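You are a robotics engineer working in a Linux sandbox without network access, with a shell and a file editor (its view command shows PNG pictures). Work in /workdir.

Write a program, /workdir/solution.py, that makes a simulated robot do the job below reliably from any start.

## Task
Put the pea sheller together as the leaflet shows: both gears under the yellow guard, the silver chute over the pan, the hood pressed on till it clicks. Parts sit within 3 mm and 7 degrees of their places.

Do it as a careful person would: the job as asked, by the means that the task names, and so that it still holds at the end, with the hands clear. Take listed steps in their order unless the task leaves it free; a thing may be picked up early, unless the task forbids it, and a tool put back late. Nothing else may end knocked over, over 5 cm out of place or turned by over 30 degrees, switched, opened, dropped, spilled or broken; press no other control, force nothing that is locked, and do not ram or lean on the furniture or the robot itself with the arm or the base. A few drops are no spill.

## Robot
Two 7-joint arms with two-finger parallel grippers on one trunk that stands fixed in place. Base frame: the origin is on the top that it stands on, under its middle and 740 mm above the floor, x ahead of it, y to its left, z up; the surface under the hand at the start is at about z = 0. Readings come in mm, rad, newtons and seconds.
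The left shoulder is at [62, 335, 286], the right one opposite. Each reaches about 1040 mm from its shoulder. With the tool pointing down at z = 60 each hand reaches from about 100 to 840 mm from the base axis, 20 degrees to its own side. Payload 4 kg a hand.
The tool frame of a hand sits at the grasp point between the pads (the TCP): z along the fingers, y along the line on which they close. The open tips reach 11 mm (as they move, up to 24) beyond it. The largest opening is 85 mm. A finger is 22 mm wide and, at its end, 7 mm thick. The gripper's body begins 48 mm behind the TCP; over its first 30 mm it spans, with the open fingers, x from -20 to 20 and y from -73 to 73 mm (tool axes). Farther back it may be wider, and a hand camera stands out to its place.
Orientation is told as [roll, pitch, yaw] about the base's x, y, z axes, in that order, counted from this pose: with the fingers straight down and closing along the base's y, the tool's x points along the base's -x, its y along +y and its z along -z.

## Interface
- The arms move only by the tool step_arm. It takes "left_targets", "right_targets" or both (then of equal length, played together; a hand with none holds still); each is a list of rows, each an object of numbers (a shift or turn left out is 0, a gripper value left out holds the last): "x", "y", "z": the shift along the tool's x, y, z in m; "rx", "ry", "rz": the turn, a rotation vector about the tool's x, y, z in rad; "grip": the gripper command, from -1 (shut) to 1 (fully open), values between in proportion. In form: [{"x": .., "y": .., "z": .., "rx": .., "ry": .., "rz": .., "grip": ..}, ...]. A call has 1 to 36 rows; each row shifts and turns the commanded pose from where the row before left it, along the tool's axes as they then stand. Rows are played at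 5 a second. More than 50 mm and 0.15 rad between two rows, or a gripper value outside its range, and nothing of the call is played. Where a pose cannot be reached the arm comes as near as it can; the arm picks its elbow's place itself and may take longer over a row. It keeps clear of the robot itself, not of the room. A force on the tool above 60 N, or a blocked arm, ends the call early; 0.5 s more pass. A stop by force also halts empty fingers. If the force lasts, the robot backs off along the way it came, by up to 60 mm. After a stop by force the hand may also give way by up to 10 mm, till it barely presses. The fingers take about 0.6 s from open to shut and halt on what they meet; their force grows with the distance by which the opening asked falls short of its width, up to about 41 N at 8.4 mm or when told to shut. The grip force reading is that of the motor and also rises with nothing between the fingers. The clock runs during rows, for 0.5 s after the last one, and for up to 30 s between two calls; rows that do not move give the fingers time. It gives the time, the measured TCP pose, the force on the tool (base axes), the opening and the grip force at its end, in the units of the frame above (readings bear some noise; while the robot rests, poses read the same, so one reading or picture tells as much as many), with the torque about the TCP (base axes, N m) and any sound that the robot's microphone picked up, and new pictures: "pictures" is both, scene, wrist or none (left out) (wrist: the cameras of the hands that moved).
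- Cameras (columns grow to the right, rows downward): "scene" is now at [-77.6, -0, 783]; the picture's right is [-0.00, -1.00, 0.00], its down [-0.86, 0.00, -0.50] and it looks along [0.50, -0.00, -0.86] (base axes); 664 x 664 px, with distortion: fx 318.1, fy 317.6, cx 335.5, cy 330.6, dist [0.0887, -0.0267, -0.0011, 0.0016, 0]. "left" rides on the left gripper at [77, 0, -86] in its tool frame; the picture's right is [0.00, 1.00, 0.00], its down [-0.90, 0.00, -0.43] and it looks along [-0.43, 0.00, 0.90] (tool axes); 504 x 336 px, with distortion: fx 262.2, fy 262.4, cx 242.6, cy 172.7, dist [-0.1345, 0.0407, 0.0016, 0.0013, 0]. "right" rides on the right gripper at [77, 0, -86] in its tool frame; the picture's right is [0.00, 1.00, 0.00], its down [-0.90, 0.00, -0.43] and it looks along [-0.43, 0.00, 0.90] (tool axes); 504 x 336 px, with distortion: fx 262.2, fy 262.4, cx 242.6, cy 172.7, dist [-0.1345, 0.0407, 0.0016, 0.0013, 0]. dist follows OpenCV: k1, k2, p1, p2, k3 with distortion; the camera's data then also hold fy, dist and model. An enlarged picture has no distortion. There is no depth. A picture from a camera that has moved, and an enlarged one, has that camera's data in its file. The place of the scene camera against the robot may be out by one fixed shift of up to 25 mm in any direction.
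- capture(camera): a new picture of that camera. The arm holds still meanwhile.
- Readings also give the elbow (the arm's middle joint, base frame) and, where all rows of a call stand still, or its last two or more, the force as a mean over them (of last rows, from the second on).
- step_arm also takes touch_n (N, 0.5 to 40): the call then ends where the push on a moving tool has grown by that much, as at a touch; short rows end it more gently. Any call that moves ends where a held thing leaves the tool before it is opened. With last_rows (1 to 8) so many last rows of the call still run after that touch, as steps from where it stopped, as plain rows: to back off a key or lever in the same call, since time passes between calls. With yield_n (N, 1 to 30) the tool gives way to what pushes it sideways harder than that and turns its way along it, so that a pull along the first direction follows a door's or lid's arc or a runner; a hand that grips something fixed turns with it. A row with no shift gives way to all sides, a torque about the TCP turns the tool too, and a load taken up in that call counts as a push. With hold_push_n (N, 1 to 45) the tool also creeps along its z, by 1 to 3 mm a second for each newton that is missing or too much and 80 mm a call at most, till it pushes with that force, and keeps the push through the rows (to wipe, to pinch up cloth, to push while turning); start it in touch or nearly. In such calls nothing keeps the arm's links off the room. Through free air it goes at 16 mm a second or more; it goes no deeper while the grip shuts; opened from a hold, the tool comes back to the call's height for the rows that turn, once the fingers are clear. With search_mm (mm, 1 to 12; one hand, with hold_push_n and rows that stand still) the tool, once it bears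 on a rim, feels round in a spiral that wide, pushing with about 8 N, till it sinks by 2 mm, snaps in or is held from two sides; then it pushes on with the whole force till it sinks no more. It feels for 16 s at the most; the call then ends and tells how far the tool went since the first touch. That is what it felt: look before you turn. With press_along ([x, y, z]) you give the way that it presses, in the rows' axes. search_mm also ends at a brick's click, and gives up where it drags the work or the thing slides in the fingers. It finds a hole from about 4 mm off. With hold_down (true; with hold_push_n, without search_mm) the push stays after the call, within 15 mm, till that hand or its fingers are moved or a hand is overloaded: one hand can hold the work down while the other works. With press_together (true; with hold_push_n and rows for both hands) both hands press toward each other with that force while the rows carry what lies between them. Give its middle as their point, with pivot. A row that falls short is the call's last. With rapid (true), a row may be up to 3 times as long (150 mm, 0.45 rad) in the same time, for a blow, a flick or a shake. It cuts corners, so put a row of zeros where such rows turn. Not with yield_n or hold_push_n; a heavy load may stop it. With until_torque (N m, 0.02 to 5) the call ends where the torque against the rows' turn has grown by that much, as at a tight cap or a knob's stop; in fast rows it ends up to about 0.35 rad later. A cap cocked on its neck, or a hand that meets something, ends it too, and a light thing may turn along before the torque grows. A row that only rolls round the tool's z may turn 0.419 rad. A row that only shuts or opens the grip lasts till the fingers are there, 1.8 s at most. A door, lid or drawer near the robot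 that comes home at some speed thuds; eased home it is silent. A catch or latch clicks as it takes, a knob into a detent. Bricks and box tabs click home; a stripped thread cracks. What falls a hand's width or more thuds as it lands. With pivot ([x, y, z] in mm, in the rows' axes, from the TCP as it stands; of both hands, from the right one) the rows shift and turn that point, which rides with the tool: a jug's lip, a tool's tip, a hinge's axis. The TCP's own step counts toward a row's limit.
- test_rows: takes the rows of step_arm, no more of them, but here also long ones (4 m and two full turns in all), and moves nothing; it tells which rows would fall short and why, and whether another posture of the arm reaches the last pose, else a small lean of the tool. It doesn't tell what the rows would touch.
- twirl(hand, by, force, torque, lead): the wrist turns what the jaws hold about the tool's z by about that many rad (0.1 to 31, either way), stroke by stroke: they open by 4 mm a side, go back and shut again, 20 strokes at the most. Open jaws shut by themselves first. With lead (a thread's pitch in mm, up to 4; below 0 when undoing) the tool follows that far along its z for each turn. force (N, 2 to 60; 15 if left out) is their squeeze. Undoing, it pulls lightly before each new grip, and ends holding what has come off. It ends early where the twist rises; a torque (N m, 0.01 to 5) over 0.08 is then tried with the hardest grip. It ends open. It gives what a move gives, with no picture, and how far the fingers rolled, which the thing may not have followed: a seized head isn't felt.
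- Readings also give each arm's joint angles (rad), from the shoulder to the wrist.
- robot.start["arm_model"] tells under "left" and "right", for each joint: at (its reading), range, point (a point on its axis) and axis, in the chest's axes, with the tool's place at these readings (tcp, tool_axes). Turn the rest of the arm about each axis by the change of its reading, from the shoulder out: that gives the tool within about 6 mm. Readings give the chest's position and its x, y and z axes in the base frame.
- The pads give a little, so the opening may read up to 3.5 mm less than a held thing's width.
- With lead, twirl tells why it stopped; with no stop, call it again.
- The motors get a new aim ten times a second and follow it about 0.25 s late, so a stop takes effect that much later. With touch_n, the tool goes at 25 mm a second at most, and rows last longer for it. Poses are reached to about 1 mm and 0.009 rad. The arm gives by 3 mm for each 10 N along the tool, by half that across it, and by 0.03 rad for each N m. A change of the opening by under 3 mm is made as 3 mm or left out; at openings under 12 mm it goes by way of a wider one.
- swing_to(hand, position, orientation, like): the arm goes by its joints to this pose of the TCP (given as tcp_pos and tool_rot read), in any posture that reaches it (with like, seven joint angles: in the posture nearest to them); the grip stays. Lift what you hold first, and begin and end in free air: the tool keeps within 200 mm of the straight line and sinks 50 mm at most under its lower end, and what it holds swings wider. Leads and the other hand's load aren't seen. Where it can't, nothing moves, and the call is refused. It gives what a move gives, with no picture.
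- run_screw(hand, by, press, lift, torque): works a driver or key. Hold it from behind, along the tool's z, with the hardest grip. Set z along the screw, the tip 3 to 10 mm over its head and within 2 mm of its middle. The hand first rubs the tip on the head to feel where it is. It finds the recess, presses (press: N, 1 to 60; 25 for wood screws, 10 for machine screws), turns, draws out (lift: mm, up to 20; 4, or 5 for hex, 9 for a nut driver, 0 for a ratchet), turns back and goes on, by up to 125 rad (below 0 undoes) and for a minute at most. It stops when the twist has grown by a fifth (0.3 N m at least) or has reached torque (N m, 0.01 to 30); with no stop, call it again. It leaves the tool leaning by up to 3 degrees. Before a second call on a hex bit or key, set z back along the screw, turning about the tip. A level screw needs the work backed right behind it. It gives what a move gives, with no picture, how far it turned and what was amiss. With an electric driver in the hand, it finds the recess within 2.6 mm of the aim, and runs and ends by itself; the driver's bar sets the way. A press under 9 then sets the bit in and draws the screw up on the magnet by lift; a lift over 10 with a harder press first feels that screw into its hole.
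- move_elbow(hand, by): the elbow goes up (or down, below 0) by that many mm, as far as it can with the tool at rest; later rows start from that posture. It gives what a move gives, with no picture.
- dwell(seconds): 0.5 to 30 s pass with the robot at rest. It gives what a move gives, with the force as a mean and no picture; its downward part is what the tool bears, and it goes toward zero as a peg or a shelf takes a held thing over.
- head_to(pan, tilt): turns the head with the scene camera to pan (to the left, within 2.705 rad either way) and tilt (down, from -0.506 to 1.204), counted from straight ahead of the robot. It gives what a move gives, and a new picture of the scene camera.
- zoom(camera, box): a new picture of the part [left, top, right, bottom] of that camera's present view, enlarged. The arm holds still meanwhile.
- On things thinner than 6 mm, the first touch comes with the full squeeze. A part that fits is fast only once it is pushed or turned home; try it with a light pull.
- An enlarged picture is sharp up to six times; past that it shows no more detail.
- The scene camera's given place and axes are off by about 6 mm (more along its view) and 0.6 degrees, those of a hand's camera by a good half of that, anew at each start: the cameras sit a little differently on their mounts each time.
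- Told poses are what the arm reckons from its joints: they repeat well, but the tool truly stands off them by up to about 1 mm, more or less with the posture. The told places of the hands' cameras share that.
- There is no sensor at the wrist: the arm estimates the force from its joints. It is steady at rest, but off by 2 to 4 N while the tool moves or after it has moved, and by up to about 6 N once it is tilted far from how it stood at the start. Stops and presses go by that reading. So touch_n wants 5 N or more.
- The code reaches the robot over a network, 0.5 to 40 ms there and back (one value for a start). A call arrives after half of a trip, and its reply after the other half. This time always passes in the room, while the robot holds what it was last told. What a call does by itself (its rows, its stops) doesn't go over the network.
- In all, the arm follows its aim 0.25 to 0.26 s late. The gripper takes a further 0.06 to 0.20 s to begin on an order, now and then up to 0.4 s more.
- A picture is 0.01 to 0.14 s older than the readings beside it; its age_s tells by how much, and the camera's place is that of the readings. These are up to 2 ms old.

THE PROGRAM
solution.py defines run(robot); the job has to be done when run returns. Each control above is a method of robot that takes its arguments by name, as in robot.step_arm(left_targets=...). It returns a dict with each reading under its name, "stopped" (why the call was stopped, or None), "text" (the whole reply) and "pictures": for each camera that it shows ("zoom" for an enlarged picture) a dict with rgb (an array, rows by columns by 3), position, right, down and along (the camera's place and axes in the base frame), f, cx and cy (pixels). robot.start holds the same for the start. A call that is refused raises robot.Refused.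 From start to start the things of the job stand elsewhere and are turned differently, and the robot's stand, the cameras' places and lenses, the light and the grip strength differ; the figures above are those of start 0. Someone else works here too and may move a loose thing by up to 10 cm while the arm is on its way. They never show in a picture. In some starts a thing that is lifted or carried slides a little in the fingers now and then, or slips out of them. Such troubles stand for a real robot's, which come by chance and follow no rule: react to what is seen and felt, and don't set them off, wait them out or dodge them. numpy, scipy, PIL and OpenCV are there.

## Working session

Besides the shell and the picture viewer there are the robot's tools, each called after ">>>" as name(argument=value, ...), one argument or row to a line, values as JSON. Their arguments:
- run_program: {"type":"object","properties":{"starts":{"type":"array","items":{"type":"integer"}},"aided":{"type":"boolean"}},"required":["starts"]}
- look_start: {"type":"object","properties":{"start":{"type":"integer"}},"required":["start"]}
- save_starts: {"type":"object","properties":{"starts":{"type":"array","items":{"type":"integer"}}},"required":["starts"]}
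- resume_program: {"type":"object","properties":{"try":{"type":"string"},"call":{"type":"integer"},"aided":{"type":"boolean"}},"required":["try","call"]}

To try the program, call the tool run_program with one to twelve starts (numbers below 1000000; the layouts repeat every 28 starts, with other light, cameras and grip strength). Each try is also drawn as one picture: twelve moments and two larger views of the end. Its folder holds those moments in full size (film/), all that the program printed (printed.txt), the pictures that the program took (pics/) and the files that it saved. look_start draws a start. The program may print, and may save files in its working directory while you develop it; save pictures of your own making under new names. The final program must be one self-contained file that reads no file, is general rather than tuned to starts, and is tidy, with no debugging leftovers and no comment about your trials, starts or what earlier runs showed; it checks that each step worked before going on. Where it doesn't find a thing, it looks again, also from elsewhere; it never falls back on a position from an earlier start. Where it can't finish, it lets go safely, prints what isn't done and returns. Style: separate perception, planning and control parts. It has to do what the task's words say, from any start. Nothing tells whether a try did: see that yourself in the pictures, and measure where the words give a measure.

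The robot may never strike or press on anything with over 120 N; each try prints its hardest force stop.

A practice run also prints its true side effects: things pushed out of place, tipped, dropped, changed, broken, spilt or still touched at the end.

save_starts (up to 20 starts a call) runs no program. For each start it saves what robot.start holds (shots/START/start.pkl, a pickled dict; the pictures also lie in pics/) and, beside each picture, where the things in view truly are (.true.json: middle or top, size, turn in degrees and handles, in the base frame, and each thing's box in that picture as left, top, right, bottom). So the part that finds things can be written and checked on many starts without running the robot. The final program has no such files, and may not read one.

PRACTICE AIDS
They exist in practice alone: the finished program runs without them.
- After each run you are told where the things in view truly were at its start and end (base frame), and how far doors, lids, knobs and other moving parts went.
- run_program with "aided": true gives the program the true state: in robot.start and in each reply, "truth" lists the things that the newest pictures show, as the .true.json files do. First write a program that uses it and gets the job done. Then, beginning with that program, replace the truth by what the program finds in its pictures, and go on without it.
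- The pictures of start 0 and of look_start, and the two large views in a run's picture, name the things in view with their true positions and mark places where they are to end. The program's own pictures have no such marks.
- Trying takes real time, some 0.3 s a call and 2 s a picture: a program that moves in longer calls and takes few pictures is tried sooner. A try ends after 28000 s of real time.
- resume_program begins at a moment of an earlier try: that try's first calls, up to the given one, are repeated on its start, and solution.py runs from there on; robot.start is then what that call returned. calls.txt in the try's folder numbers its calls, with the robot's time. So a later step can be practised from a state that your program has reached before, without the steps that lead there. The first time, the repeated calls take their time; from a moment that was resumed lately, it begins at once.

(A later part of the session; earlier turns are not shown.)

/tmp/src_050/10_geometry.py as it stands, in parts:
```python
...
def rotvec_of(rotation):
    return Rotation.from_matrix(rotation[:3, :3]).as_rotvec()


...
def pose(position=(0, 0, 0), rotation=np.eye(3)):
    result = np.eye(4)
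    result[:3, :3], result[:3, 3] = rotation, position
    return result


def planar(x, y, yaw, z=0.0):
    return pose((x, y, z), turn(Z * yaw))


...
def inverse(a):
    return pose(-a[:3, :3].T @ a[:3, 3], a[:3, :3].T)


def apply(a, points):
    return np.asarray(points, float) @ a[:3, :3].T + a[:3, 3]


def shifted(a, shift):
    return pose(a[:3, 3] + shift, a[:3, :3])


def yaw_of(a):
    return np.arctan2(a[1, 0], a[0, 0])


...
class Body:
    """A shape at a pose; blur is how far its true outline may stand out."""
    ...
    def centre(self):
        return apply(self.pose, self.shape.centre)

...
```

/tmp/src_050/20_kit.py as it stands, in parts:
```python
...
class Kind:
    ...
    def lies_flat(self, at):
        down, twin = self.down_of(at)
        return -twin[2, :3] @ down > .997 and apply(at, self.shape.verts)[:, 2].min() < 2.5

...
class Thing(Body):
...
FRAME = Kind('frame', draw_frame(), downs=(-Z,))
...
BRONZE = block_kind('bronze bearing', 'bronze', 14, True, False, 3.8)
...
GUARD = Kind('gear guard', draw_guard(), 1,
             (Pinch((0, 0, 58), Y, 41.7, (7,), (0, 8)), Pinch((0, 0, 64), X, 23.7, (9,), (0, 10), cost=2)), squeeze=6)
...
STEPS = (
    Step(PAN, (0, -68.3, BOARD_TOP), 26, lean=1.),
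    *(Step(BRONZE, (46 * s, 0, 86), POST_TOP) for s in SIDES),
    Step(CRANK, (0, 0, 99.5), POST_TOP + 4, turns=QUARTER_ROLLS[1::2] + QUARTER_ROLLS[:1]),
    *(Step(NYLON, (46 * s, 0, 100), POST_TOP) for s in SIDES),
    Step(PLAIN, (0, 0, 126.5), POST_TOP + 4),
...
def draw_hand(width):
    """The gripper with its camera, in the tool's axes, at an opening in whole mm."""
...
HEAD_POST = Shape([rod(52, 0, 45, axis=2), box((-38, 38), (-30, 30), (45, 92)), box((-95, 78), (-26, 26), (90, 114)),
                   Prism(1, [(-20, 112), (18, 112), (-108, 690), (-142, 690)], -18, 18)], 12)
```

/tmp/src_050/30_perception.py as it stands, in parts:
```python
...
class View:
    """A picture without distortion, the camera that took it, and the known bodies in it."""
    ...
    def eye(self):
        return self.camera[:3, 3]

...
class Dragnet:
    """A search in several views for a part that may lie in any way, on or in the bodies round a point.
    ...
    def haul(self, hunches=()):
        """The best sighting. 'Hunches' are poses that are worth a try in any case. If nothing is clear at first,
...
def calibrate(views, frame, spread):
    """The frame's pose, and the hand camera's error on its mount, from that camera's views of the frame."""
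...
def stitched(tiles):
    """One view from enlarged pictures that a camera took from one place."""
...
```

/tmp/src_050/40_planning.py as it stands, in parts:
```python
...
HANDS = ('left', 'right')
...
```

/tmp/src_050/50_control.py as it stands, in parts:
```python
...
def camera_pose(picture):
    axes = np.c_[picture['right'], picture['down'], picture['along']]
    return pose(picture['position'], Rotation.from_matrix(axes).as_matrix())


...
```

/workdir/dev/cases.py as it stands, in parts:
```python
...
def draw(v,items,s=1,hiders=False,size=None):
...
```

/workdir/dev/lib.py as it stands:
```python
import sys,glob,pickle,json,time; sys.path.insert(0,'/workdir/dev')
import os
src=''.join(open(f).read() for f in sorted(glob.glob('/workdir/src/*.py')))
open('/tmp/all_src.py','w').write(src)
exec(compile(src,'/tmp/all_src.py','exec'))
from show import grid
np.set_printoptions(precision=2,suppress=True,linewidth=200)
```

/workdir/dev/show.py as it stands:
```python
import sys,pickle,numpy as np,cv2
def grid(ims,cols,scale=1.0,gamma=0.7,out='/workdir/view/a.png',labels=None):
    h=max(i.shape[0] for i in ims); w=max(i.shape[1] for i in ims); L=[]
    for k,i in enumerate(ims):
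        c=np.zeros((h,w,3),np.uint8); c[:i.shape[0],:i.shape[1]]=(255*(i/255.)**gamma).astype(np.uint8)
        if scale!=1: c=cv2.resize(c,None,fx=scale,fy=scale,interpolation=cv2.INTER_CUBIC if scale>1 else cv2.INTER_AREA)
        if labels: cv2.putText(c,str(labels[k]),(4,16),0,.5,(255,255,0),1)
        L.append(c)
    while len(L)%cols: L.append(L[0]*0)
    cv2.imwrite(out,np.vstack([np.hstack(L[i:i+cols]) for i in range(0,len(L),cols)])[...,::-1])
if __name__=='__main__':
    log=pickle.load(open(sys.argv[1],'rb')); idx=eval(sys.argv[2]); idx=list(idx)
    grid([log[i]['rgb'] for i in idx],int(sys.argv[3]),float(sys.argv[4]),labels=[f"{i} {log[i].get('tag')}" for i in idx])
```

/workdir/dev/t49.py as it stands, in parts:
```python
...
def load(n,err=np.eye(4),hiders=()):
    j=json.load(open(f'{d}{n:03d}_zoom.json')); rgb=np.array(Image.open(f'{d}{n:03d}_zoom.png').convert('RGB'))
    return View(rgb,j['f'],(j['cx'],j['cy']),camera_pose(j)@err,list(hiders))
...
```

```bash
cd /workdir; cat dev/debug.py
```

```text
# ======================= development wrapper (not part of the final program) =======================
import pickle, time, os, traceback, builtins
np.set_printoptions(precision=2, suppress=True, linewidth=220)
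_KINDS = {k.name: k for k in PARTS + (REST, LEAFLET, FRAME)}
class _P(pickle.Pickler):
    def persistent_id(self, o):
        if isinstance(o, Kind): return ('kind', o.name)
        if isinstance(o, Shape):
            for k in _KINDS.values():
                if k.shape is o: return ('shape', k.name)
            if o is HEAD_POST: return ('post', 0)
            return _MADE.get(id(o))
class _U(pickle.Unpickler):
    def find_class(self, m, n): return globals()[n] if n in ('View', 'Body', 'Thing', 'Sighting', 'Load') else super().find_class(m, n)
    def persistent_load(self, p):
        return {'kind': lambda n: _KINDS[n], 'shape': lambda n: _KINDS[n].shape, 'post': lambda n: HEAD_POST, 'hand': draw_hand, 'limb': draw_limb}[p[0]](p[1])
_MADE = {}
def _track(tag, f):
    def g(n):
        s = f(n); _MADE[id(s)] = (tag, n); return s
    return g
draw_hand, draw_limb = _track('hand', draw_hand), _track('limb', draw_limb)
def _plain(o):
    if isinstance(o, View): return ('View', o.rgb, o.f, o.middle, o.camera, [_plain(h) for h in o.hiders], o.light)
    if isinstance(o, Body): return ('Body', o.shape, o.pose, o.blur, getattr(o, 'kind', None), getattr(o, 'astray', False))
    if isinstance(o, Sighting): return ('Sighting', o.pose, o.score, o.shown, o.colours)
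    if isinstance(o, (list, tuple)): return ('List', [_plain(x) for x in o])
    return None if callable(o) else o
def _back(o):
    if not isinstance(o, tuple): return o
    if o[0] == 'View': return View(*o[1:5], [_back(h) for h in o[5]], o[6])
    if o[0] == 'Body': return Thing(*o[1:])
    if o[0] == 'Sighting': return Sighting(*o[1:])
    return [_back(x) for x in o[1]]
def _load(path):
    with open(path, 'rb') as f:
        while True:
            try: yield _back(_U(f).load())
            except (EOFError, pickle.UnpicklingError): return
class _Spy:
    def __init__(s, robot):
        s.r, s.start, s.Refused, s.n, s.t, s.truth = robot, robot.start, robot.Refused, 0, 0, []
        s.log, s.cases, s.calls = open('log.txt', 'w'), open('cases.pkl', 'wb'), open('calls.pkl', 'wb')
        pickle.dump(robot.start, open('start.pkl', 'wb'))
    def say(s, *a): builtins.print(f'{s.t:6.1f} #{s.n:<3d}', *a, file=s.log, flush=True)
    def case(s, *a): _P(s.cases).dump(_plain(a)); s.cases.flush()
    def __getattr__(s, name):
        def call(**kw):
            try: r = getattr(s.r, name)(**kw)
            except s.Refused as e:
                s.n += 1; s.say('   REFUSED', name, str(e)[:200]); raise
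            s.n += 1; s.t = r.get('t', s.t)
            if name not in ('zoom', 'test_rows'): s.truth = []
            if r.get('pictures') and 'truth' in r: s.truth = s.truth + [t for t in r['truth'] if t['centre'] not in [u['centre'] for u in s.truth]]
            pickle.dump((s.n, name, kw, {k: v for k, v in r.items() if k != 'pictures'}), s.calls); s.calls.flush()
            if name == 'test_rows' and 'fall short' in r['text']: s.say('   test:', r['text'][:150])
            if r.get('stopped'): s.say('   STOP', r['stopped'], [(k, r[k]) for k in r if k.endswith('_force') and 'grip' not in k and k[:4] in str(kw)[:8]])
            extra = {k: v for k, v in r.items() if not k.startswith(('left', 'right', 'chest', 'head', 'every row')) and 'of its own' not in k and k not in ('t', 'text', 'stopped', 'truth', 'pictures')}
            if extra: s.say('   EXTRA', str(extra)[:260])
            return r
        return call
    def near(s, kind, at):
        name = 'roller hood' if kind is HOOD else kind.name; c = apply(at, kind.shape.centre)
        T = [t for t in s.truth if t['name'] == name]
        if not T: return ''
        t = min(T, key=lambda t: np.linalg.norm(t['centre'] - c))
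        return f"err {c - t['centre']} yaw {(np.degrees(yaw_of(at)) - t['yaw'] + 90) % 180 - 90:.1f} tilt {np.degrees(np.arccos(np.clip(at[2, 2], -1, 1))):.1f}/{t['tilt']}"
_read = Arm.read
Arm.read = lambda a, reply: (_read(a, reply), setattr(a, 'force', np.array(reply[a.name + '_force'], float)))[0]
_run = run
def run(robot):
    spy = _Spy(robot); G = globals(); depth = [0]
    G['print'] = lambda *a: spy.say('PRINT', *a)
    def see(name, show):
        f = G[name]
        def g(*a):
            depth[0] += 1
            try: r = f(*a)
            finally: depth[0] -= 1
            if not depth[0] and show(a, r) is not None: spy.case(name, spy.n, a, r, {'t': spy.truth}); spy.say('  ', name, show(a, r))
            return r
        G[name] = g
    std = lambda a, r: f'{a[1].name} {r.score:.2f} shown {r.shown:.2f} at {apply(r.pose, a[1].shape.centre)} {spy.near(a[1], r.pose)}'
    see('locate_near', lambda a, r: std(a, r) + f' moved {gap_between(a[2], r.pose):.1f}')
    see('locate_lying', std); see('locate_seated', lambda a, r: std(a, r) + f' off {apply(r.pose, a[1].shape.middle) - apply(a[2], a[1].shape.middle)}')
    see('locate_held', lambda a, r: std(a, r) + f' slid {a[2][:3, :3].T @ (r.pose - a[2] @ a[3])[:3, 3]} {np.degrees(rotvec_of(inverse(a[2]) @ r.pose @ inverse(a[3])))}')
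    see('refine', lambda a, r: f'frame {r.score:.2f} {(r.pose - a[2])[:3, 3]} {np.degrees(rotvec_of(inverse(a[2]) @ r.pose))}' if a[1] is FRAME.shape else None)
    see('calibrate', lambda a, r: f'{len(a[0])} views {r[2]:.2f} frame {r[0][:3, 3]} {np.degrees(rotvec_of(r[0]))} cam {r[1][:3, 3]} {np.degrees(rotvec_of(r[1]))}')
    see('discover_leaflet', lambda a, r: 'None' if r is None else f'{r[:3, 3]} {yaw_of(r):.2f} {spy.near(LEAFLET, r)}')
    see('locate_afresh', lambda a, r: std(a, r) + f' moved {gap_between(a[2], r.pose):.1f} turned {np.degrees(angle_between(a[2], r.pose)):.0f}')
    see('locate', lambda a, r: f'astray {r.score:.2f} shown {r.shown:.2f} moved {gap_between(a[2][0], r.pose):.1f}')
    haul = Dragnet.haul
    def hauled(net, hunches):
        depth[0] += 1
        try: r = haul(net, hunches)
        finally: depth[0] -= 1
        spy.case('haul', spy.n, [net.views, net.kind, net.centre, hunches], r, {'t': spy.truth})
        spy.say('PRINT', 'haul', net.kind.name[:6], len(net.views), f'{r.score:.2f} shown {r.shown:.2f} at {(apply(r.pose, net.kind.shape.centre) - net.centre * (1, 1, 0)).round()} {spy.near(net.kind, r.pose)}')
        return r
    Dragnet.haul = hauled
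    recheck = Scout.recheck
    def rechecked(sc, net, step):
        h = net.fitted(step.kind.shape, sc.bench.seat(step)); off = inverse(sc.bench.seat(step)) @ h.pose
        spy.say('PRINT', f'home {step.kind.name[:4]} {h.score:.2f}/{h.shown:.2f} {np.linalg.norm(apply(off, step.kind.shape.middle) - step.kind.shape.middle):.1f} {angle_between(off, np.eye(4)):.2f}')
        recheck(sc, net, step)
    Scout.recheck = rechecked
    d = G['discover']
    def discover(*a, **k):
        depth[0] += 1
        try: r = d(*a, **k)
        finally: depth[0] -= 1
        old = [c[1].pose for c in k.get('claims', ())]; R = r; r = [(t.kind, t.pose) for t in R]
        if any(a[1].values()): spy.say('   discover', 'missing', {q.name: n - sum(f is q for f, _ in r) for q, n in a[1].items() if n > sum(f is q for f, _ in r)}, *[f'{q.name} {apply(x, q.shape.centre).round()} {spy.near(q, x)};' for q, x in r if not any(x is o for o in old)])
        return R
    G['discover'] = discover
    def note(cls, name, before=None, after=None):
        f = getattr(cls, name, None)
        def g(self, *a, **k):
            if before: spy.say(name, before(self, *a, **k))
            r = f(self, *a, **k)
            if after: spy.say('  ', name, after(self, r, *a, **k))
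            return r
        if f: setattr(cls, name, g)
    def checkpoint(j, step):
        i = STEPS.index(step); b = j.bench
        with open(f'state{i}.pkl', 'wb') as f: _P(f).dump(_plain((spy.n, b.frame, b.loose, b.seated, np.array(b.ground), dict(j.scout.cameras.errors, bias=[a.bias for a in j.arms]))))
        return f'==== {i} {step.kind.name}'
    note(Job, 'fit', checkpoint)
    note(Job, 'pick', lambda j, t: f'{t.arm.name} {t.thing.kind.name} final={not t.laying} pinch {t.thing.kind.pinches.index(t.grasp.pinch)} lean {np.degrees(lean_of(t.thing.pose @ t.grasp.closing)):.0f} skew {angle_between(t.grasp.held, t.grasp.closing):.1f} open {t.opening:.0f}',
         lambda j, r, t: f'width {t.arm.width:.1f}/{t.grasp.pinch.width} q {t.arm.joints}')
    note(Rig, 'feel', None, lambda j, r, arm, goal, *a: f'{r} off {(arm.tool - goal)[:3, 3]} F {arm.force}')
    note(Rig, 'press', None, lambda j, r, arm, *a: f'{a} at {arm.tool[:3, 3]} F {arm.force}')
    note(Rig, 'swing', lambda j, arm, *a: f'{arm.name} {arm.joints}', lambda j, r, arm, *a: f'{arm.joints}')
    def travelled(j, r, arm, w, *a):
        return f'{arm.name} {r} to {w[-1][:3, 3]} off {(arm.tool - w[-1])[:3, 3]} {np.degrees(angle_between(arm.tool, w[-1])):.1f} w {arm.width:.1f}'
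    note(Rig, 'travel', None, travelled)
    for n in ('lay_down', 'put_back', 'press_home', 'recover', 'release'): note(Job, n, lambda *a, **k: '')
    note(Planner, 'way_back', None, lambda j, r, arm: f'{r is not None} {arm.joints}')
    for n in ('survey', 'search', 'face', 'inspect', 'hunt'): note(Scout, n, lambda *a, **k: '')
    note(Planner, 'dragging', None, lambda j, m, t: m and f'PRINT DRAG {m.arm.name} lean {np.degrees(lean_of(m.tool)):.0f} stroke {m.stroke.round()} from {(t.centre - j.bench.frame.pose[:3, 3]).round()}')
    note(Job, 'drag', None, lambda j, r, t: f'PRINT dragged to {(t.centre - j.bench.frame.pose[:3, 3]).round()}' if r else '')
    note(Planner, 'pouring', None, lambda j, m, arm: f'PRINT POUR {m and (m[1][-1][:3, 3].round(), m[1][-1][:3, 2])}')
    note(Job, 'lower', None, lambda j, r, arm, step, tool: f'{step.kind.name} {r} {(arm.tool - tool)[:3, 3]}')
    note(Job, 'ease_in', None, lambda j, r, arm, step, tool: f'{step.kind.name} {r} {(arm.tool - tool)[:3, 3]}')
    note(Rig, 'probe', None, lambda j, r, arm: f'at {arm.tool[:3, 3]}')
    note(Planner, 'way_out', None, lambda j, r, arm: f'{r is not None} {arm.joints}')
    note(Cameras, 'overview', None, lambda j, r: spy.case('overview', spy.n, [r], None, {'t': spy.truth}))
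    note(Cameras, 'all_round', None, lambda j, r, arm: spy.case('all_round', spy.n, [r], None, {'t': spy.truth}))
    if DROPS:
        # DROPS = (chance, most, radius about the frame, earliest steps to choose from)
        rng = np.random.default_rng(int(sum(robot.start['left_tcp_pos']) * 10 + robot.start['pictures']['scene']['f'] * 100)); play = Rig.play; plan = {}; jobs = []; init = Job.__init__
        Job.__init__ = lambda j, r: (init(j, r), jobs.append(j))[0]; first = rng.choice(DROPS[3])
        def dropping(rig, arm, poses, **o):
            b = jobs[0].bench
            if arm.load and (len(DROPS) < 5 or arm.load.kind in (BRONZE, NYLON, PRESSURE)) and not o and arm.load not in plan and len(b.seated) >= first and gap_between(poses[-1], arm.aim) > 60 and sum(plan.values()) < DROPS[1]:
                near = [k for k, p in enumerate(poses[:33]) if np.linalg.norm((p - b.frame.pose)[:2, 3]) < DROPS[2]]
                plan[arm.load] = bool(near) and rng.random() < DROPS[0]
                if plan[arm.load]:
                    k = max(0, rng.choice(near) - 1); rows = rig.rows(arm.aim, poses[:k + 3]); rows[k]['grip'] = min(1., (arm.load.width + 8) / 42.5 - 1)
                    rig.call('step_arm', **{arm.name + '_targets': rows}); arm.sent_to(poses[:k + 3][-1])
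                    spy.say('PRINT', 'PROVOKED', arm.load.kind.name[:6], (poses[k] - b.frame.pose)[:3, 3].round())
                    rig.set_jaws(arm, max(arm.load.width - arm.load.kind.squeeze, .3)); return False
            return play(rig, arm, poses, **o)
        Rig.play = dropping
    if MISPLACE:
        lower = Job.lower; todo = dict(MISPLACE)
        def lowered(j, arm, step, tool):
            shift = todo.pop(STEPS.index(step), None)
            if shift is None: return lower(j, arm, step, tool)
            way = j.bench.frame.pose[:3, :2] @ shift; j.rig.travel(arm, [shifted(arm.tool, way)], 10)
            j.rig.feel(arm, shifted(tool, way), 3.5, 8); spy.say('PRINT', 'MISPLACED', step.kind.name, (arm.tool - tool)[:3, 3]); return True
        Job.lower = lowered
    if RESUME:
        folder, index = RESUME; now = robot.start; spy.start = pickle.load(open(f'/workdir/runs/{folder}/start.pkl', 'rb'))
        def prepare(j):
            spy.n, frame, j.bench.loose, j.bench.seated, ground, j.scout.cameras.errors = next(_load(f'/workdir/runs/{folder}/state{index}.pkl'))
            j.bench.frame, j.bench.ground = Body(frame.shape, frame.pose), list(ground)
            j.scout.calibrated = list(j.arms)
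            for a, b in zip(j.arms, j.scout.cameras.errors.pop('bias', np.zeros((2, 3)))): a.correct(b)
            j.rig.call('step_arm', left_targets=[{'x': 0.}])
            for a in j.arms: a.sent_to(a.tool)
        Job.prepare = prepare; fit = Job.fit
        Job.fit = lambda j, step: fit(j, step) if STEPS.index(step) >= index else None
    if LAST is not None:
        fit2 = Job.fit; Job.fit = lambda j, step: fit2(j, step) if STEPS.index(step) <= LAST else None
    try: _run(spy)
    except Exception:
        spy.say(traceback.format_exc()); builtins.print(traceback.format_exc()[-400:])
    spy.say('END cpu', round(time.process_time()))
```

```bash
cd /workdir; cat dev/cases.py | head -50; python - <<'E'
import json,glob,numpy as np
fs=sorted(glob.glob('/workdir/runs/050_start334/pics/*_zoom.json'),key=lambda f:int(f.split('/')[-1].split('_')[0]))
last=None
for f in fs[:150]:
    d=json.load(open(f)); p=np.round(d['position']); a=np.array(d['along']); n=int(f.split('/')[-1].split('_')[0])
    if last is None or np.abs(p-last).max()>1:
        h=p+a*(-(p[2]-20)/a[2]); print(); print(n,p,'aim',h.round(),end=' ')
    else: print(n,end=' ')
    last=p
E
```

```text
import lib
from lib import *
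lib.RESUME=lib.LAST=None
exec(open('/workdir/dev/debug.py').read().split('class _Spy')[0],lib.__dict__)
_load=lib._load
def cases(run,name=None): return [c for c in _load(f'/workdir/runs/{run}/cases.pkl') if name is None or c[0] in name]
def draw(v,items,s=1,hiders=False,size=None):
    if size: s=size/v.rgb.shape[1]
    im=cv2.resize((255*(v.rgb/255.)**.75).astype(np.uint8),None,fx=s,fy=s,interpolation=cv2.INTER_CUBIC if s>=1 else cv2.INTER_AREA)
    if hiders: items=[(b.shape,b.pose,'',(0,255,255)) for b in v.hiders]+list(items)
    for sh,T,lab,*col in items:
        if T is None: continue
        p,_=sh.edges_seen(apply(inverse(T),v.eye),900); p=apply(T,p); p=p[apply(inverse(v.camera),p)[:,2]>5]
        if not col and len(p): p=p[v.shows(p)]
        for u in (v.pixels(p)+.5)*s-.5:
            if np.abs(u).max()<9000: cv2.circle(im,(int(u[0]*16),int(u[1]*16)),8,col[0] if col else (255,0,255),-1,cv2.LINE_AA,4)
        if lab: cv2.putText(im,lab,(4,16),0,.5,(255,255,0),1,cv2.LINE_AA)
    return im
def show(c,run='',**k):
    name,n,a,r,t=c; lab=f'{run[4:]} #{n} {name[-6:]} '
    if name in('overview','all_round'): return [draw(a[0],[],**k)]
    if name=='discover_leaflet': return [draw(a[0],[(LEAFLET.shape,r,lab)],**k)]
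    if name=='calibrate': return [draw(View(v.rgb,v.f,v.middle,v.camera@r[1],v.hiders),[(FRAME.shape,r[0],lab)],**k) for v in a[0]]
    return [draw(a[0],[(getattr(a[1],'shape',a[1]),r.pose,lab+f'{r.score:.2f}')],**k)]
if __name__=='__main__':
    ims=[]
    for spec in sys.argv[2:]:
        run,_,cond=spec.partition(':'); run=os.path.basename(glob.glob(f'/workdir/runs/{run}')[-1])
        for c in cases(run):
            name,n=c[:2]; kind=getattr(c[2][1],'name','') if len(c[2])>1 else ''; score=getattr(c[3],'score',1)
            if not cond or eval(cond): ims+=show(c,run,**eval(f'dict({sys.argv[1]})'))
    grid(ims,min(len(ims),max(1,1560//ims[0].shape[1])),1,gamma=1)

8 [-75.  -6. 785.] aim [399. -39.  20.] 9 10 11 
15 [349.   4. 332.] aim [496. -26.  20.] 
19 [462. -64. 359.] aim [494. -25.  20.] 
22 [ 529. -121.  345.] aim [482. -15.  20.] 
26 [588. -36. 344.] aim [471. -31.  20.] 
34 [366. -44. 333.] aim [515. -28.  20.] 
37 [467.   6. 359.] aim [495. -35.  20.] 
41 [578. 122. 303.] aim [474. -64.  20.] 
44 [591. -36. 345.] aim [475. -31.  20.] 
49 [-75.  -6. 785.] aim [399. -39.  20.] 50 51 52 
57 [ 356. -129.  210.] aim [ 357. -220.   20.] 
69 [-75.  -6. 785.] aim [399. -39.  20.] 70 71 72 
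77 [ 346. -129.  211.] aim [ 351. -220.   20.] 
87 [492. -21. 161.] aim [492. -88.  20.] 
93 [491. -21. 199.] aim [ 492. -106.   20.] 
98 [ 481. -146.  204.] aim [ 544. -206.   20.] 
107 [445.  47. 275.] aim [447. -73.  20.] 
114 [445.  46. 294.] aim [445. -86.  20.] 
118 [247.  28. 203.] aim [332.   5.  20.] 
129 [358. -44. 374.] aim [526. -27.  20.] 130 131 132 
136 [466.   8. 402.] aim [497. -37.  20.] 137 138 139 
142 [546.  62. 387.] aim [482. -52.  20.] 143 144 145 
148 [598. -36. 386.] aim [467. -29.  20.] 149 150 151 
156 [-75.  -6. 785.] aim [399. -39.  20.] 157 158 159 
163 [544. -27. 302.] aim [409. -32.  20.] 164 
168 [314.   4. 372.] aim [478. -40.  20.] 169 170 171 
174 [414. -64. 400.] aim [452. -23.  20.] 175 176 177 
180 [ 483. -130.  384.] aim [434.  -7.  20.] 181 182 183 
186 [550. -41. 384.] aim [421. -30.  20.] 187 188 189 
194 [-75.  -6. 785.] aim [399. -39.  20.] 195 196 197 
200 [358. -44. 374.] aim [526. -26.  20.] 201 202 203 
207 [467.   9. 402.] aim [497. -37.  20.] 208 209 210 
213 [545.  63. 385.] aim [480. -52.  20.] 214 215 216 
219 [598. -35. 386.] aim [467. -29.  20.] 220 221 222 
229 [610. -24. 254.] aim [373. -33.  20.] 
232 [316.   5. 372.] aim [479. -37.  20.] 233 234 235 
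239 [416. -63. 400.] aim [452. -22.  20.] 240 241 242 
245 [ 484. -127.  384.] aim [437.  -6.  20.] 246 247 248 
251 [550. -40. 384.] aim [421. -28.  20.] 252 253 254 
259 [-75.  -6. 785.] aim [399. -39.  20.] 260 261 262 
265 [360.  -4. 374.] aim [527. -37.  20.] 266 267 268 
271 [463. -66. 401.] aim [496. -21.  20.] 272 273 274 
278 [ 534. -127.  386.] aim [480.  -7.  20.] 279 280 281 
284 [596. -34. 385.] aim [464. -30.  20.] 285 286 287 
292 [-75.  -6. 785.] aim [399. -39.  20.] 293 294 295 
298 [589. -94. 317.] aim [482.  -1.  20.] 299 300 301 
305 [ 419. -170.  318.] aim [511. -58.  20.] 306 307 308 
312 [ 112. -126.  142.] aim [ 310. -100.   20.] 
316 [-75.  -6. 785.] aim [399. -39.  20.] 317 318 319 
323 [359.  -4. 373.] aim [526. -36.  20.] 324 325 326 
329 [462. -66. 402.] aim [496. -23.  20.] 330 331 332 
335 [ 534. -126.  386.] aim [481.  -8.  20.] 336 
```

```bash
cd /workdir; python - <<'E'
import json,glob,numpy as np
fs=sorted(glob.glob('/workdir/runs/050_start334/pics/*_zoom.json'),key=lambda f:int(f.split('/')[-1].split('_')[0]))
last=None
for f in fs[150:330]:
    d=json.load(open(f)); p=np.round(d['position']); a=np.array(d['along']); n=int(f.split('/')[-1].split('_')[0])
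    if last is None or np.abs(p-last).max()>1:
        h=p+a*(-(p[2]-20)/a[2]); print(); print(n,p,'aim',h.round(),end=' ')
    else: print(n,end=' ')
    last=p
E
sed -n 1,60p dev/mock.py; grep -n "class Thing" -A22 src/*.py; grep -n "class Kind" -A75 src/20_kit.py
```

```text
337 [ 534. -126.  386.] aim [481.  -9.  20.] 338 
341 [596. -35. 386.] aim [465. -30.  20.] 342 343 344 
349 [-75.  -6. 785.] aim [399. -39.  20.] 350 351 352 
355 [588. -93. 318.] aim [482.  -0.  20.] 356 357 358 
366 [ 197. -112.  204.] aim [ 285. -104.   20.] 
370 [218.  80. 109.] aim [ 297. -146.   20.] 
377 [ 112. -129.  142.] aim [ 311. -104.   20.] 
380 [177. -30. 293.] aim [ 285. -102.   20.] 381 382 383 
387 [ 248. -127.  321.] aim [ 287. -106.   20.] 388 389 390 
393 [ 293. -292.  261.] aim [ 288. -111.   20.] 394 395 396 
399 [ 384. -150.  306.] aim [ 291. -107.   20.] 400 401 402 
407 [-75.  -6. 785.] aim [399. -39.  20.] 408 409 410 
413 [359.  -4. 374.] aim [527. -37.  20.] 414 415 416 
419 [462. -66. 402.] aim [498. -22.  20.] 420 421 422 
425 [ 535. -127.  386.] aim [480.  -7.  20.] 426 427 428 
431 [597. -34. 386.] aim [467. -29.  20.] 432 433 434 
439 [-75.  -6. 785.] aim [399. -39.  20.] 440 441 442 
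446 [ 283. -270.  134.] aim [262. -85.  20.] 
449 [155. -16. 288.] aim [260. -91.  20.] 450 451 452 
455 [ 223. -116.  315.] aim [262. -95.  20.] 456 457 458 
461 [ 264. -282.  256.] aim [ 263. -105.   20.] 462 463 464 
468 [ 358. -143.  301.] aim [268. -98.  20.] 469 470 471 
475 [-75.  -6. 785.] aim [399. -39.  20.] 476 477 478 
482 [358. -44. 374.] aim [526. -25.  20.] 483 484 485 
488 [468.   9. 401.] aim [498. -39.  20.] 489 490 491 
494 [545.  63. 386.] aim [482. -52.  20.] 495 496 497 
500 [598. -36. 386.] aim [469. -28.  20.] 501 502 503 
508 [-75.  -6. 785.] aim [399. -39.  20.] 509 510 511 
514 [589. -94. 317.] aim [482.  -2.  20.] 515 516 517 
520 [ 419. -171.  317.] aim [509. -60.  20.] 521 522 523 
529 [306.  75. 317.] aim [211. 179.  20.] 530 531 532 
539 [ 229. -252.  346.] aim [ 243. -301.   20.] 540 541 542 
548 [372. 186. 316.] aim [303.  62.  20.] 549 550 551 
557 [675.  80. 346.] aim [722.  58.  20.] 558 559 560 
567 [368. -79. 317.] aim [510. -60.  20.] 568 569 570 
576 [431. 208. 317.] aim [570. 238.  20.] 577 578 579 
585 [ 98.  95. 317.] aim [181. 210.  20.] 586 587 588 
594 [ 11. 210. 316.] aim [150. 180.  20.] 595 596 597 
601 [-75.  -6. 785.] aim [399. -39.  20.] 602 603 604 
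608 [358. -44. 374.] aim [526. -26.  20.] 609 610 611 
614 [467.   8. 402.] aim [497. -37.  20.] 615 616 617 
620 [544.  62. 387.] aim [480. -52.  20.] 621 622 623 
626 [598. -36. 386.] aim [467. -29.  20.] 627 628 629 
633 [-75.  -6. 785.] aim [399. -39.  20.] 634 635 636 
640 [588. -93. 318.] aim [481.  -1.  20.] 641 642 643 
646 [ 419. -170.  317.] aim [510. -60.  20.] 647 648 649 
653 [ 112. -125.  142.] aim [ 311. -100.   20.] 
657 [-75.  -6. 785.] aim [399. -39.  20.] 658 659 660 
663 [358. -43. 374.] aim [527. -25.  20.] 664 665 666 
669 [467.   8. 402.] aim [498. -38.  20.] from lib import *
import lib, traceback
from colours2 import KN,truth_pose
LAY=pickle.load(open('/workdir/dev/layouts.pkl','rb'))
class Mock:
    class Refused(Exception): pass
    def __init__(s,n,st=None):
        s.start=st or pickle.load(open(f'/workdir/shots/{n}/start.pkl','rb')); s.arms={h:Arm(h,s.start) for h in HANDS}; s.t=0; s.calls=0; s.tests=0; s.swings=0; s.job=None; s.minclear=99
        for a in s.arms.values(): a.tool=a.chain.forward(a.joints)[0]
    def reply(s):
        r=dict(stopped=None,text='',t=s.t)
        for h,a in s.arms.items():
            r.update({h+'_tcp_pos':a.tool[:3,3],h+'_tool_rot':Rotation.from_matrix(a.tool[:3,:3]@TOOL_DOWN.T).as_euler('xyz'),h+'_joint angles':a.joints,h+'_gripper_width':a.width,h+'_force':[0,0,0],h+'_grip_force':0})
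        return r
    def step_arm(s,left_targets=None,right_targets=None,**kw):
        s.calls+=1; n=0
        for h,rows in (('left',left_targets),('right',right_targets)):
            a=s.arms[h]; T=a.tool; assert rows is None or 0<len(rows)<=36; n=max(n,len(rows or []))
            for r in rows or []:
                d=np.array([r.get(k,0) for k in('x','y','z','rx','ry','rz')])*[1000,1000,1000,1,1,1]
                assert np.linalg.norm(d[:3])<=50 and np.linalg.norm(d[3:])<=.15,d
                if 'grip' in r: a.width=(r['grip']+1)*42.5; a.width=max(a.width,getattr(s,'block',0)); s.t+=.4
                if np.abs(d).max()>0:
                    T=T@nudge(d); q=a.chain.follow(a.joints,T)
                    if q is None: print('   MOCK: out of reach',h,a.joints,T[:3,3])
                    else: a.joints,a.tool=q,T
        s.t+=.2*n+.5
        return s.reply()
    def swing_to(s,hand,position,orientation,like):
        a=s.arms[hand]; s.swings+=1; a.joints=np.array(like); a.tool=a.chain.forward(a.joints)[0]; s.t+=5; return s.reply()
    def test_rows(s,**kw): s.tests+=1; return dict(text='every row is in reach')
def real_state(n):
    """the latest real survey of a layout"""
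    from cases import _load
    for f in sorted(glob.glob('/workdir/runs/*/state0.pkl'),reverse=True):
        if int(f.split('start')[1].split('/')[0])%28==n: return next(_load(f)),pickle.load(open(f.replace('state0','start'),'rb'))
    return None,None
def resurvey(n):
    """state of the latest real run of a layout, with the survey done anew by the present code"""
    f=f'/tmp/resurvey{n}.pkl'
    from cases import _load
    if os.path.exists(f): return next(_load(f))
def install(job,rob,n,verbose):
    L=LAY[n]; b=job.bench; sc=job.scout; S=resurvey(n) or real_state(n)[0]
    def find_frame():
        sc.overview(); b.frame=Body(FRAME.shape,S[1].pose if S else planar(*L['frame'])); b.ground+=list(apply(b.frame.pose,FRAME.shape.prisms[0].verts)[:,:2])
        lt=[t for t in L['things'] if t['name']=='leaflet']; l=L['leaflet']
        if S: b.loose+=[t for t in S[2] if t.kind is LEAFLET]
        elif lt: b.loose.append(Thing(LEAFLET.shape,planar(*lt[0]['centre'][:2],np.radians(lt[0]['yaw'])),6,LEAFLET))
        else: b.loose.append(Thing(LEAFLET.shape,planar(*l[:2,3],yaw_of(l)) if l is not None and l[1,3]>150 and n!=24 else planar(*((570,-385,-1.57) if n==7 else (818,280,.1) if n==24 else (740,330,0))),6,LEAFLET))
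        return True
    def survey():
        sc.overview()
        if len(b.loose)<3 and not b.seated:
            for t in (S[2] if S else []):
                if t.kind is not LEAFLET: b.add(t.kind,t.pose)
            for t in L['things']:
                if KN[t['name']] in PARTS and (not S or (b.missing(KN[t['name']]) and all(np.linalg.norm(x.centre-t['centre'])>15 for x in b.loose))): b.add(KN[t['name']],truth_pose(t))
            for r in L['rest'] if not S else []: b.add(REST,r)
    sc.find_frame=find_frame; sc.survey=survey; sc.search=lambda *a:None
src/20_kit.py:179:class Thing(Body):
src/20_kit.py-180-    kind: Kind = None
src/20_kit.py-181-    astray: bool = False    # whether it rests on something else than the bare table
src/20_kit.py-182-
src/20_kit.py-183-
src/20_kit.py-184-def block_kind(name, paint, height, groove_above, groove_below, depth):
src/20_kit.py-185-    middle = (0, 0, height / 2)
src/20_kit.py-186-    twins = [np.eye(4), HALF_TURN]
src/20_kit.py-187-    if groove_above and groove_below:
src/20_kit.py-188-        twins += [twin @ pose((0, 0, height), turn(X * np.pi)) for twin in twins]
src/20_kit.py-189-    pinches = (Pinch(middle, X, 18.9, (depth, 7, 6.5 - height / 2), (0, 5, 11)),
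src/20_kit.py-190-               Pinch(middle, Y, 28.7, (7, 6.5 - height / 2), (0, 3.5, 8), cost=1.5),
src/20_kit.py-191-               Pinch(middle, Z, height, (7, 0), (0, 8, 14), cost=3))
src/20_kit.py-192-    return Kind(name, draw_block(paint, height, groove_above, groove_below), 2, pinches, tuple(twins))
src/20_kit.py-193-
src/20_kit.py-194-
src/20_kit.py-195-def bar_pinches(y):
src/20_kit.py-196-    """The ways to hold a chute by an end of its bar."""
src/20_kit.py-197-    return [Pinch((43 * s, y, 8.8), axis, width, (5,), cost=cost)
src/20_kit.py-198-            for axis, width, cost in ((Y, 5.9, 3), (Z, 17.6, 3.5)) for s in SIDES]
src/20_kit.py-199-
src/20_kit.py-200-
src/20_kit.py-201-SKEWS = (0, .2, .4)
113:class Kind:
114-    name: str
115-    shape: Shape
116-    count: int = 1
117-    pinches: tuple = ()
118-    twins: tuple = (np.eye(4),)     # turns that leave it looking the same
119-    downs: tuple = ()               # the directions in its own axes that can point down, the usual one first
120-    squeeze: float = 9.0            # how much narrower than the part the jaws are set
121-
122-    def __post_init__(self):
123-        self.downs = self.downs or self._stable_downs()
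124-
125-    def _stable_downs(self):
126-        hull, middle = ConvexHull(self.shape.verts), self.shape.skin.mean(0)
127-        downs = [-Z]
128-        for *normal, offset in hull.equations:
129-            normal = np.array(normal)
130-            if any(normal @ twin[:3, :3] @ down > .99 for down in downs for twin in self.twins):
131-                continue
132-            flat = rotation_between(normal, Z)[:2]
133-            foot = ConvexHull(self.shape.verts[np.abs(self.shape.verts @ normal + offset) < .2] @ flat.T)
134-            if np.max(foot.equations @ np.r_[flat @ middle, 1]) < -2:
135-                downs.append(normal)
136-        return tuple(downs)
137-
138-    def resting(self, down, x, y, yaw):
139-        """Its pose when it lies on the table, that side down, with its middle over x, y."""
140-        rotation = turn(Z * yaw) @ rotation_between(down, -Z)
141-        middle = rotation @ self.shape.middle
142-        return pose((x - middle[0], y - middle[1], np.max(self.shape.verts @ down)), rotation)
143-
144-    @functools.cached_property
145-    def rests(self):
146-        """Each different way for it to lie with its middle over the origin: that side down, at that pose."""
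147-        rests = [(down, self.resting(down, 0, 0, 0) @ twin) for twin in self.twins for down in self.downs]
148-        return [(down, at) for k, (down, at) in enumerate(rests)
149-                if all(at[2, :3] @ other[2, :3] < .99 for _, other in rests[:k])]
150-
151-    def tipping(self, rest, way):
152-        """The point about which it tips that way from a resting pose, and up to what angle it would fall back."""
153-        verts, middle = apply(rest, self.shape.verts), apply(rest, self.shape.skin.mean(0))
154-        foot = verts[verts[:, 2] < .2]
155-        sides = ConvexHull((foot - middle)[:, :2]).equations
156-        return foot[np.argmax(foot @ way)], np.arctan2(1, middle[2] * np.max(sides[:, :2] @ way[:2] / -sides[:, 2]))
157-
158-    def readiness(self, down):
159-        """1 for a side down from which it can go into the frame as it lies, and less the more it has to be turned."""
160-        if self is CRANK:
161-            return 1.0
162-        rightable = any(abs(pinch.axis @ down) + abs(pinch.axis[2]) < .2 for pinch in self.pinches)
163-        return max(-twin[2, :3] @ down for twin in self.twins) - .5 * (bool(self.pinches) and not rightable)
164-
165-    def lies_ready(self, at):
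166-        return self.readiness(self.down_of(at)[0]) > .99
167-
168-    def lies_flat(self, at):
169-        down, twin = self.down_of(at)
170-        return -twin[2, :3] @ down > .997 and apply(at, self.shape.verts)[:, 2].min() < 2.5
171-
172-    def down_of(self, at):
173-        """The nearest of its resting directions to a pose, and the twin of the pose that lies so."""
174-        return max(((down, at @ twin) for down in self.downs for twin in self.twins),
175-                   key=lambda pair: -pair[1][2, :3] @ pair[0])
176-
177-
178-@dataclass(eq=False)
179-class Thing(Body):
180-    kind: Kind = None
181-    astray: bool = False    # whether it rests on something else than the bare table
182-
183-
184-def block_kind(name, paint, height, groove_above, groove_below, depth):
185-    middle = (0, 0, height / 2)
186-    twins = [np.eye(4), HALF_TURN]
187-    if groove_above and groove_below:
188-        twins += [twin @ pose((0, 0, height), turn(X * np.pi)) for twin in twins]
```

```bash
cd /workdir/dev; cat lib.py | head -30; cat > t51.py <<'E'
from cases import *
from PIL import Image
import time
d='/workdir/runs/050_start334/pics/'
def load(n,err=np.eye(4),hiders=()):
    j=json.load(open(f'{d}{n:03d}_zoom.json')); rgb=np.array(Image.open(f'{d}{n:03d}_zoom.png').convert('RGB'))
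    return View(rgb,j['f'],(j['cx'],j['cy']),camera_pose(j)@err,list(hiders))
F=planar(490,-30,0)
if not os.path.exists('/tmp/cal334.pkl'):
    res={}
    for name,ns in (('left',(15,19,22,26)),('right',(34,37,41,44))):
        at,err,score=calibrate([load(n) for n in ns],F,(6,6,.3,.002,.002,.03)); print(name,at[:3,3],yaw_of(at),err[:3,3],rotvec_of(err),score); res[name]=at,err
    pickle.dump(res,open('/tmp/cal334.pkl','wb'))
res=pickle.load(open('/tmp/cal334.pkl','rb'))
mounts={}
for h in HANDS:
    j=json.load(open(f'{d}000_{h}.json')); mounts[h]=camera_pose(j)
def tiled(n,hand):
    at,err=res[hand]
    mount=pose((77,0,-86),Rotation.from_matrix(np.c_[[0,1,0],[-.9,0,-.43],[-.43,0,.9]]).as_matrix())
    v=load(n,err); tool=v.camera@inverse(err)@inverse(mount)
    H=[Body(draw_hand(50),tool,6),Body(HEAD_POST,np.eye(4),2)]
    return stitched([load(k,err,H) for k in range(n,n+4)])
if __name__=='__main__':
    which=sys.argv[1]; ims=[]
    lots=np.random.default_rng(0)
    at=res['left'][0]
    if which=='frame':
        views=[tiled(n,'right') for n in (129,136,142,148)]
        bodies=[Body(FRAME.shape,at)]+[Thing(s.kind.shape,at@pose(s.seat)@s.turns[0],kind=s.kind) for s in STEPS[:2]]
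        print([s.seat for s in STEPS[:3]])
        for k in (1,2):
            bodies=[Body(FRAME.shape,at)]+[Thing(s.kind.shape,at@pose(s.seat)@s.turns[0],kind=s.kind) for s in (STEPS[0],STEPS[k])]
            if bodies[-1].centre[0]>490: continue
            net=Dragnet(views,BRONZE,np.r_[490,-30,72],bodies,lots); s=net.haul([shifted(at@pose(STEPS[3-k].seat),Z*h) for h in range(0,65,4)])
            print(s.score,s.shown,apply(s.pose,BRONZE.shape.middle))
            ims+=[draw(v,[(BRONZE.shape,s.pose,f'{s.score:.2f}')],size=780) for v in views]
    else:
        views=[tiled(n,'left') for n in (449,455,461,468)]
        bodies=[Body(FRAME.shape,at)]; out=[]
        for kind in (GUARD,BRONZE):
            t=time.time(); net=Dragnet(views,kind,np.r_[274,-110,72],bodies,lots); s=net.haul([])
            print(kind.name,s.score,s.shown,apply(s.pose,kind.shape.middle),s.pose[2,:3],kind.lies_flat(s.pose),time.time()-t)
            bodies=bodies+[Thing(kind.shape,s.pose,kind=kind)]; out.append((kind.shape,s.pose,f'{s.score:.2f}'))
        pickle.dump([o[1] for o in out],open('/tmp/poses334.pkl','wb'))
        ims+=[draw(v,out,size=780) for v in views]
    cv2.imwrite(f'/tmp/{which}.png',np.vstack([np.hstack([cv2.resize(i,(780,520)) for i in ims[k:k+2]]) for k in (0,2)])[...,::-1])
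E
export OMP_NUM_THREADS=1 OPENBLAS_NUM_THREADS=1; python -c "import t51"; (python t51.py frame & python t51.py guard; wait)
```

```text
import sys,glob,pickle,json,time; sys.path.insert(0,'/workdir/dev')
import os
src=''.join(open(f).read() for f in sorted(glob.glob('/workdir/src/*.py')))
open('/tmp/all_src.py','w').write(src)
exec(compile(src,'/tmp/all_src.py','exec'))
from show import grid
np.set_printoptions(precision=2,suppress=True,linewidth=200)
left [490.78 -30.19   0.1 ] -0.0015077585149585434 [-0.21  0.54  1.99] [-0.  0. -0.] 0.780693802500286
right [491.61 -29.12   0.28] -0.0014738861681157483 [-1.18  3.53 -0.14] [0. 0. 0.] 0.7710356515801102
[(0, -68.3, 17.8), (-46, 0, 86), (46, 0, 86)]
0.4213744329725605 0.7494933098447489 [449.15 -31.92 106.74]
gear guard 0.822101757426687 0.9777699364855328 [ 265.84 -117.12   39.31] [0.38 0.   0.92] False 7.649732351303101
bronze bearing 0.4483864106124335 0.22207253200219335 [ 277.57 -104.21   19.86] [-0.17 -0.96 -0.23] False 20.333402395248413
```

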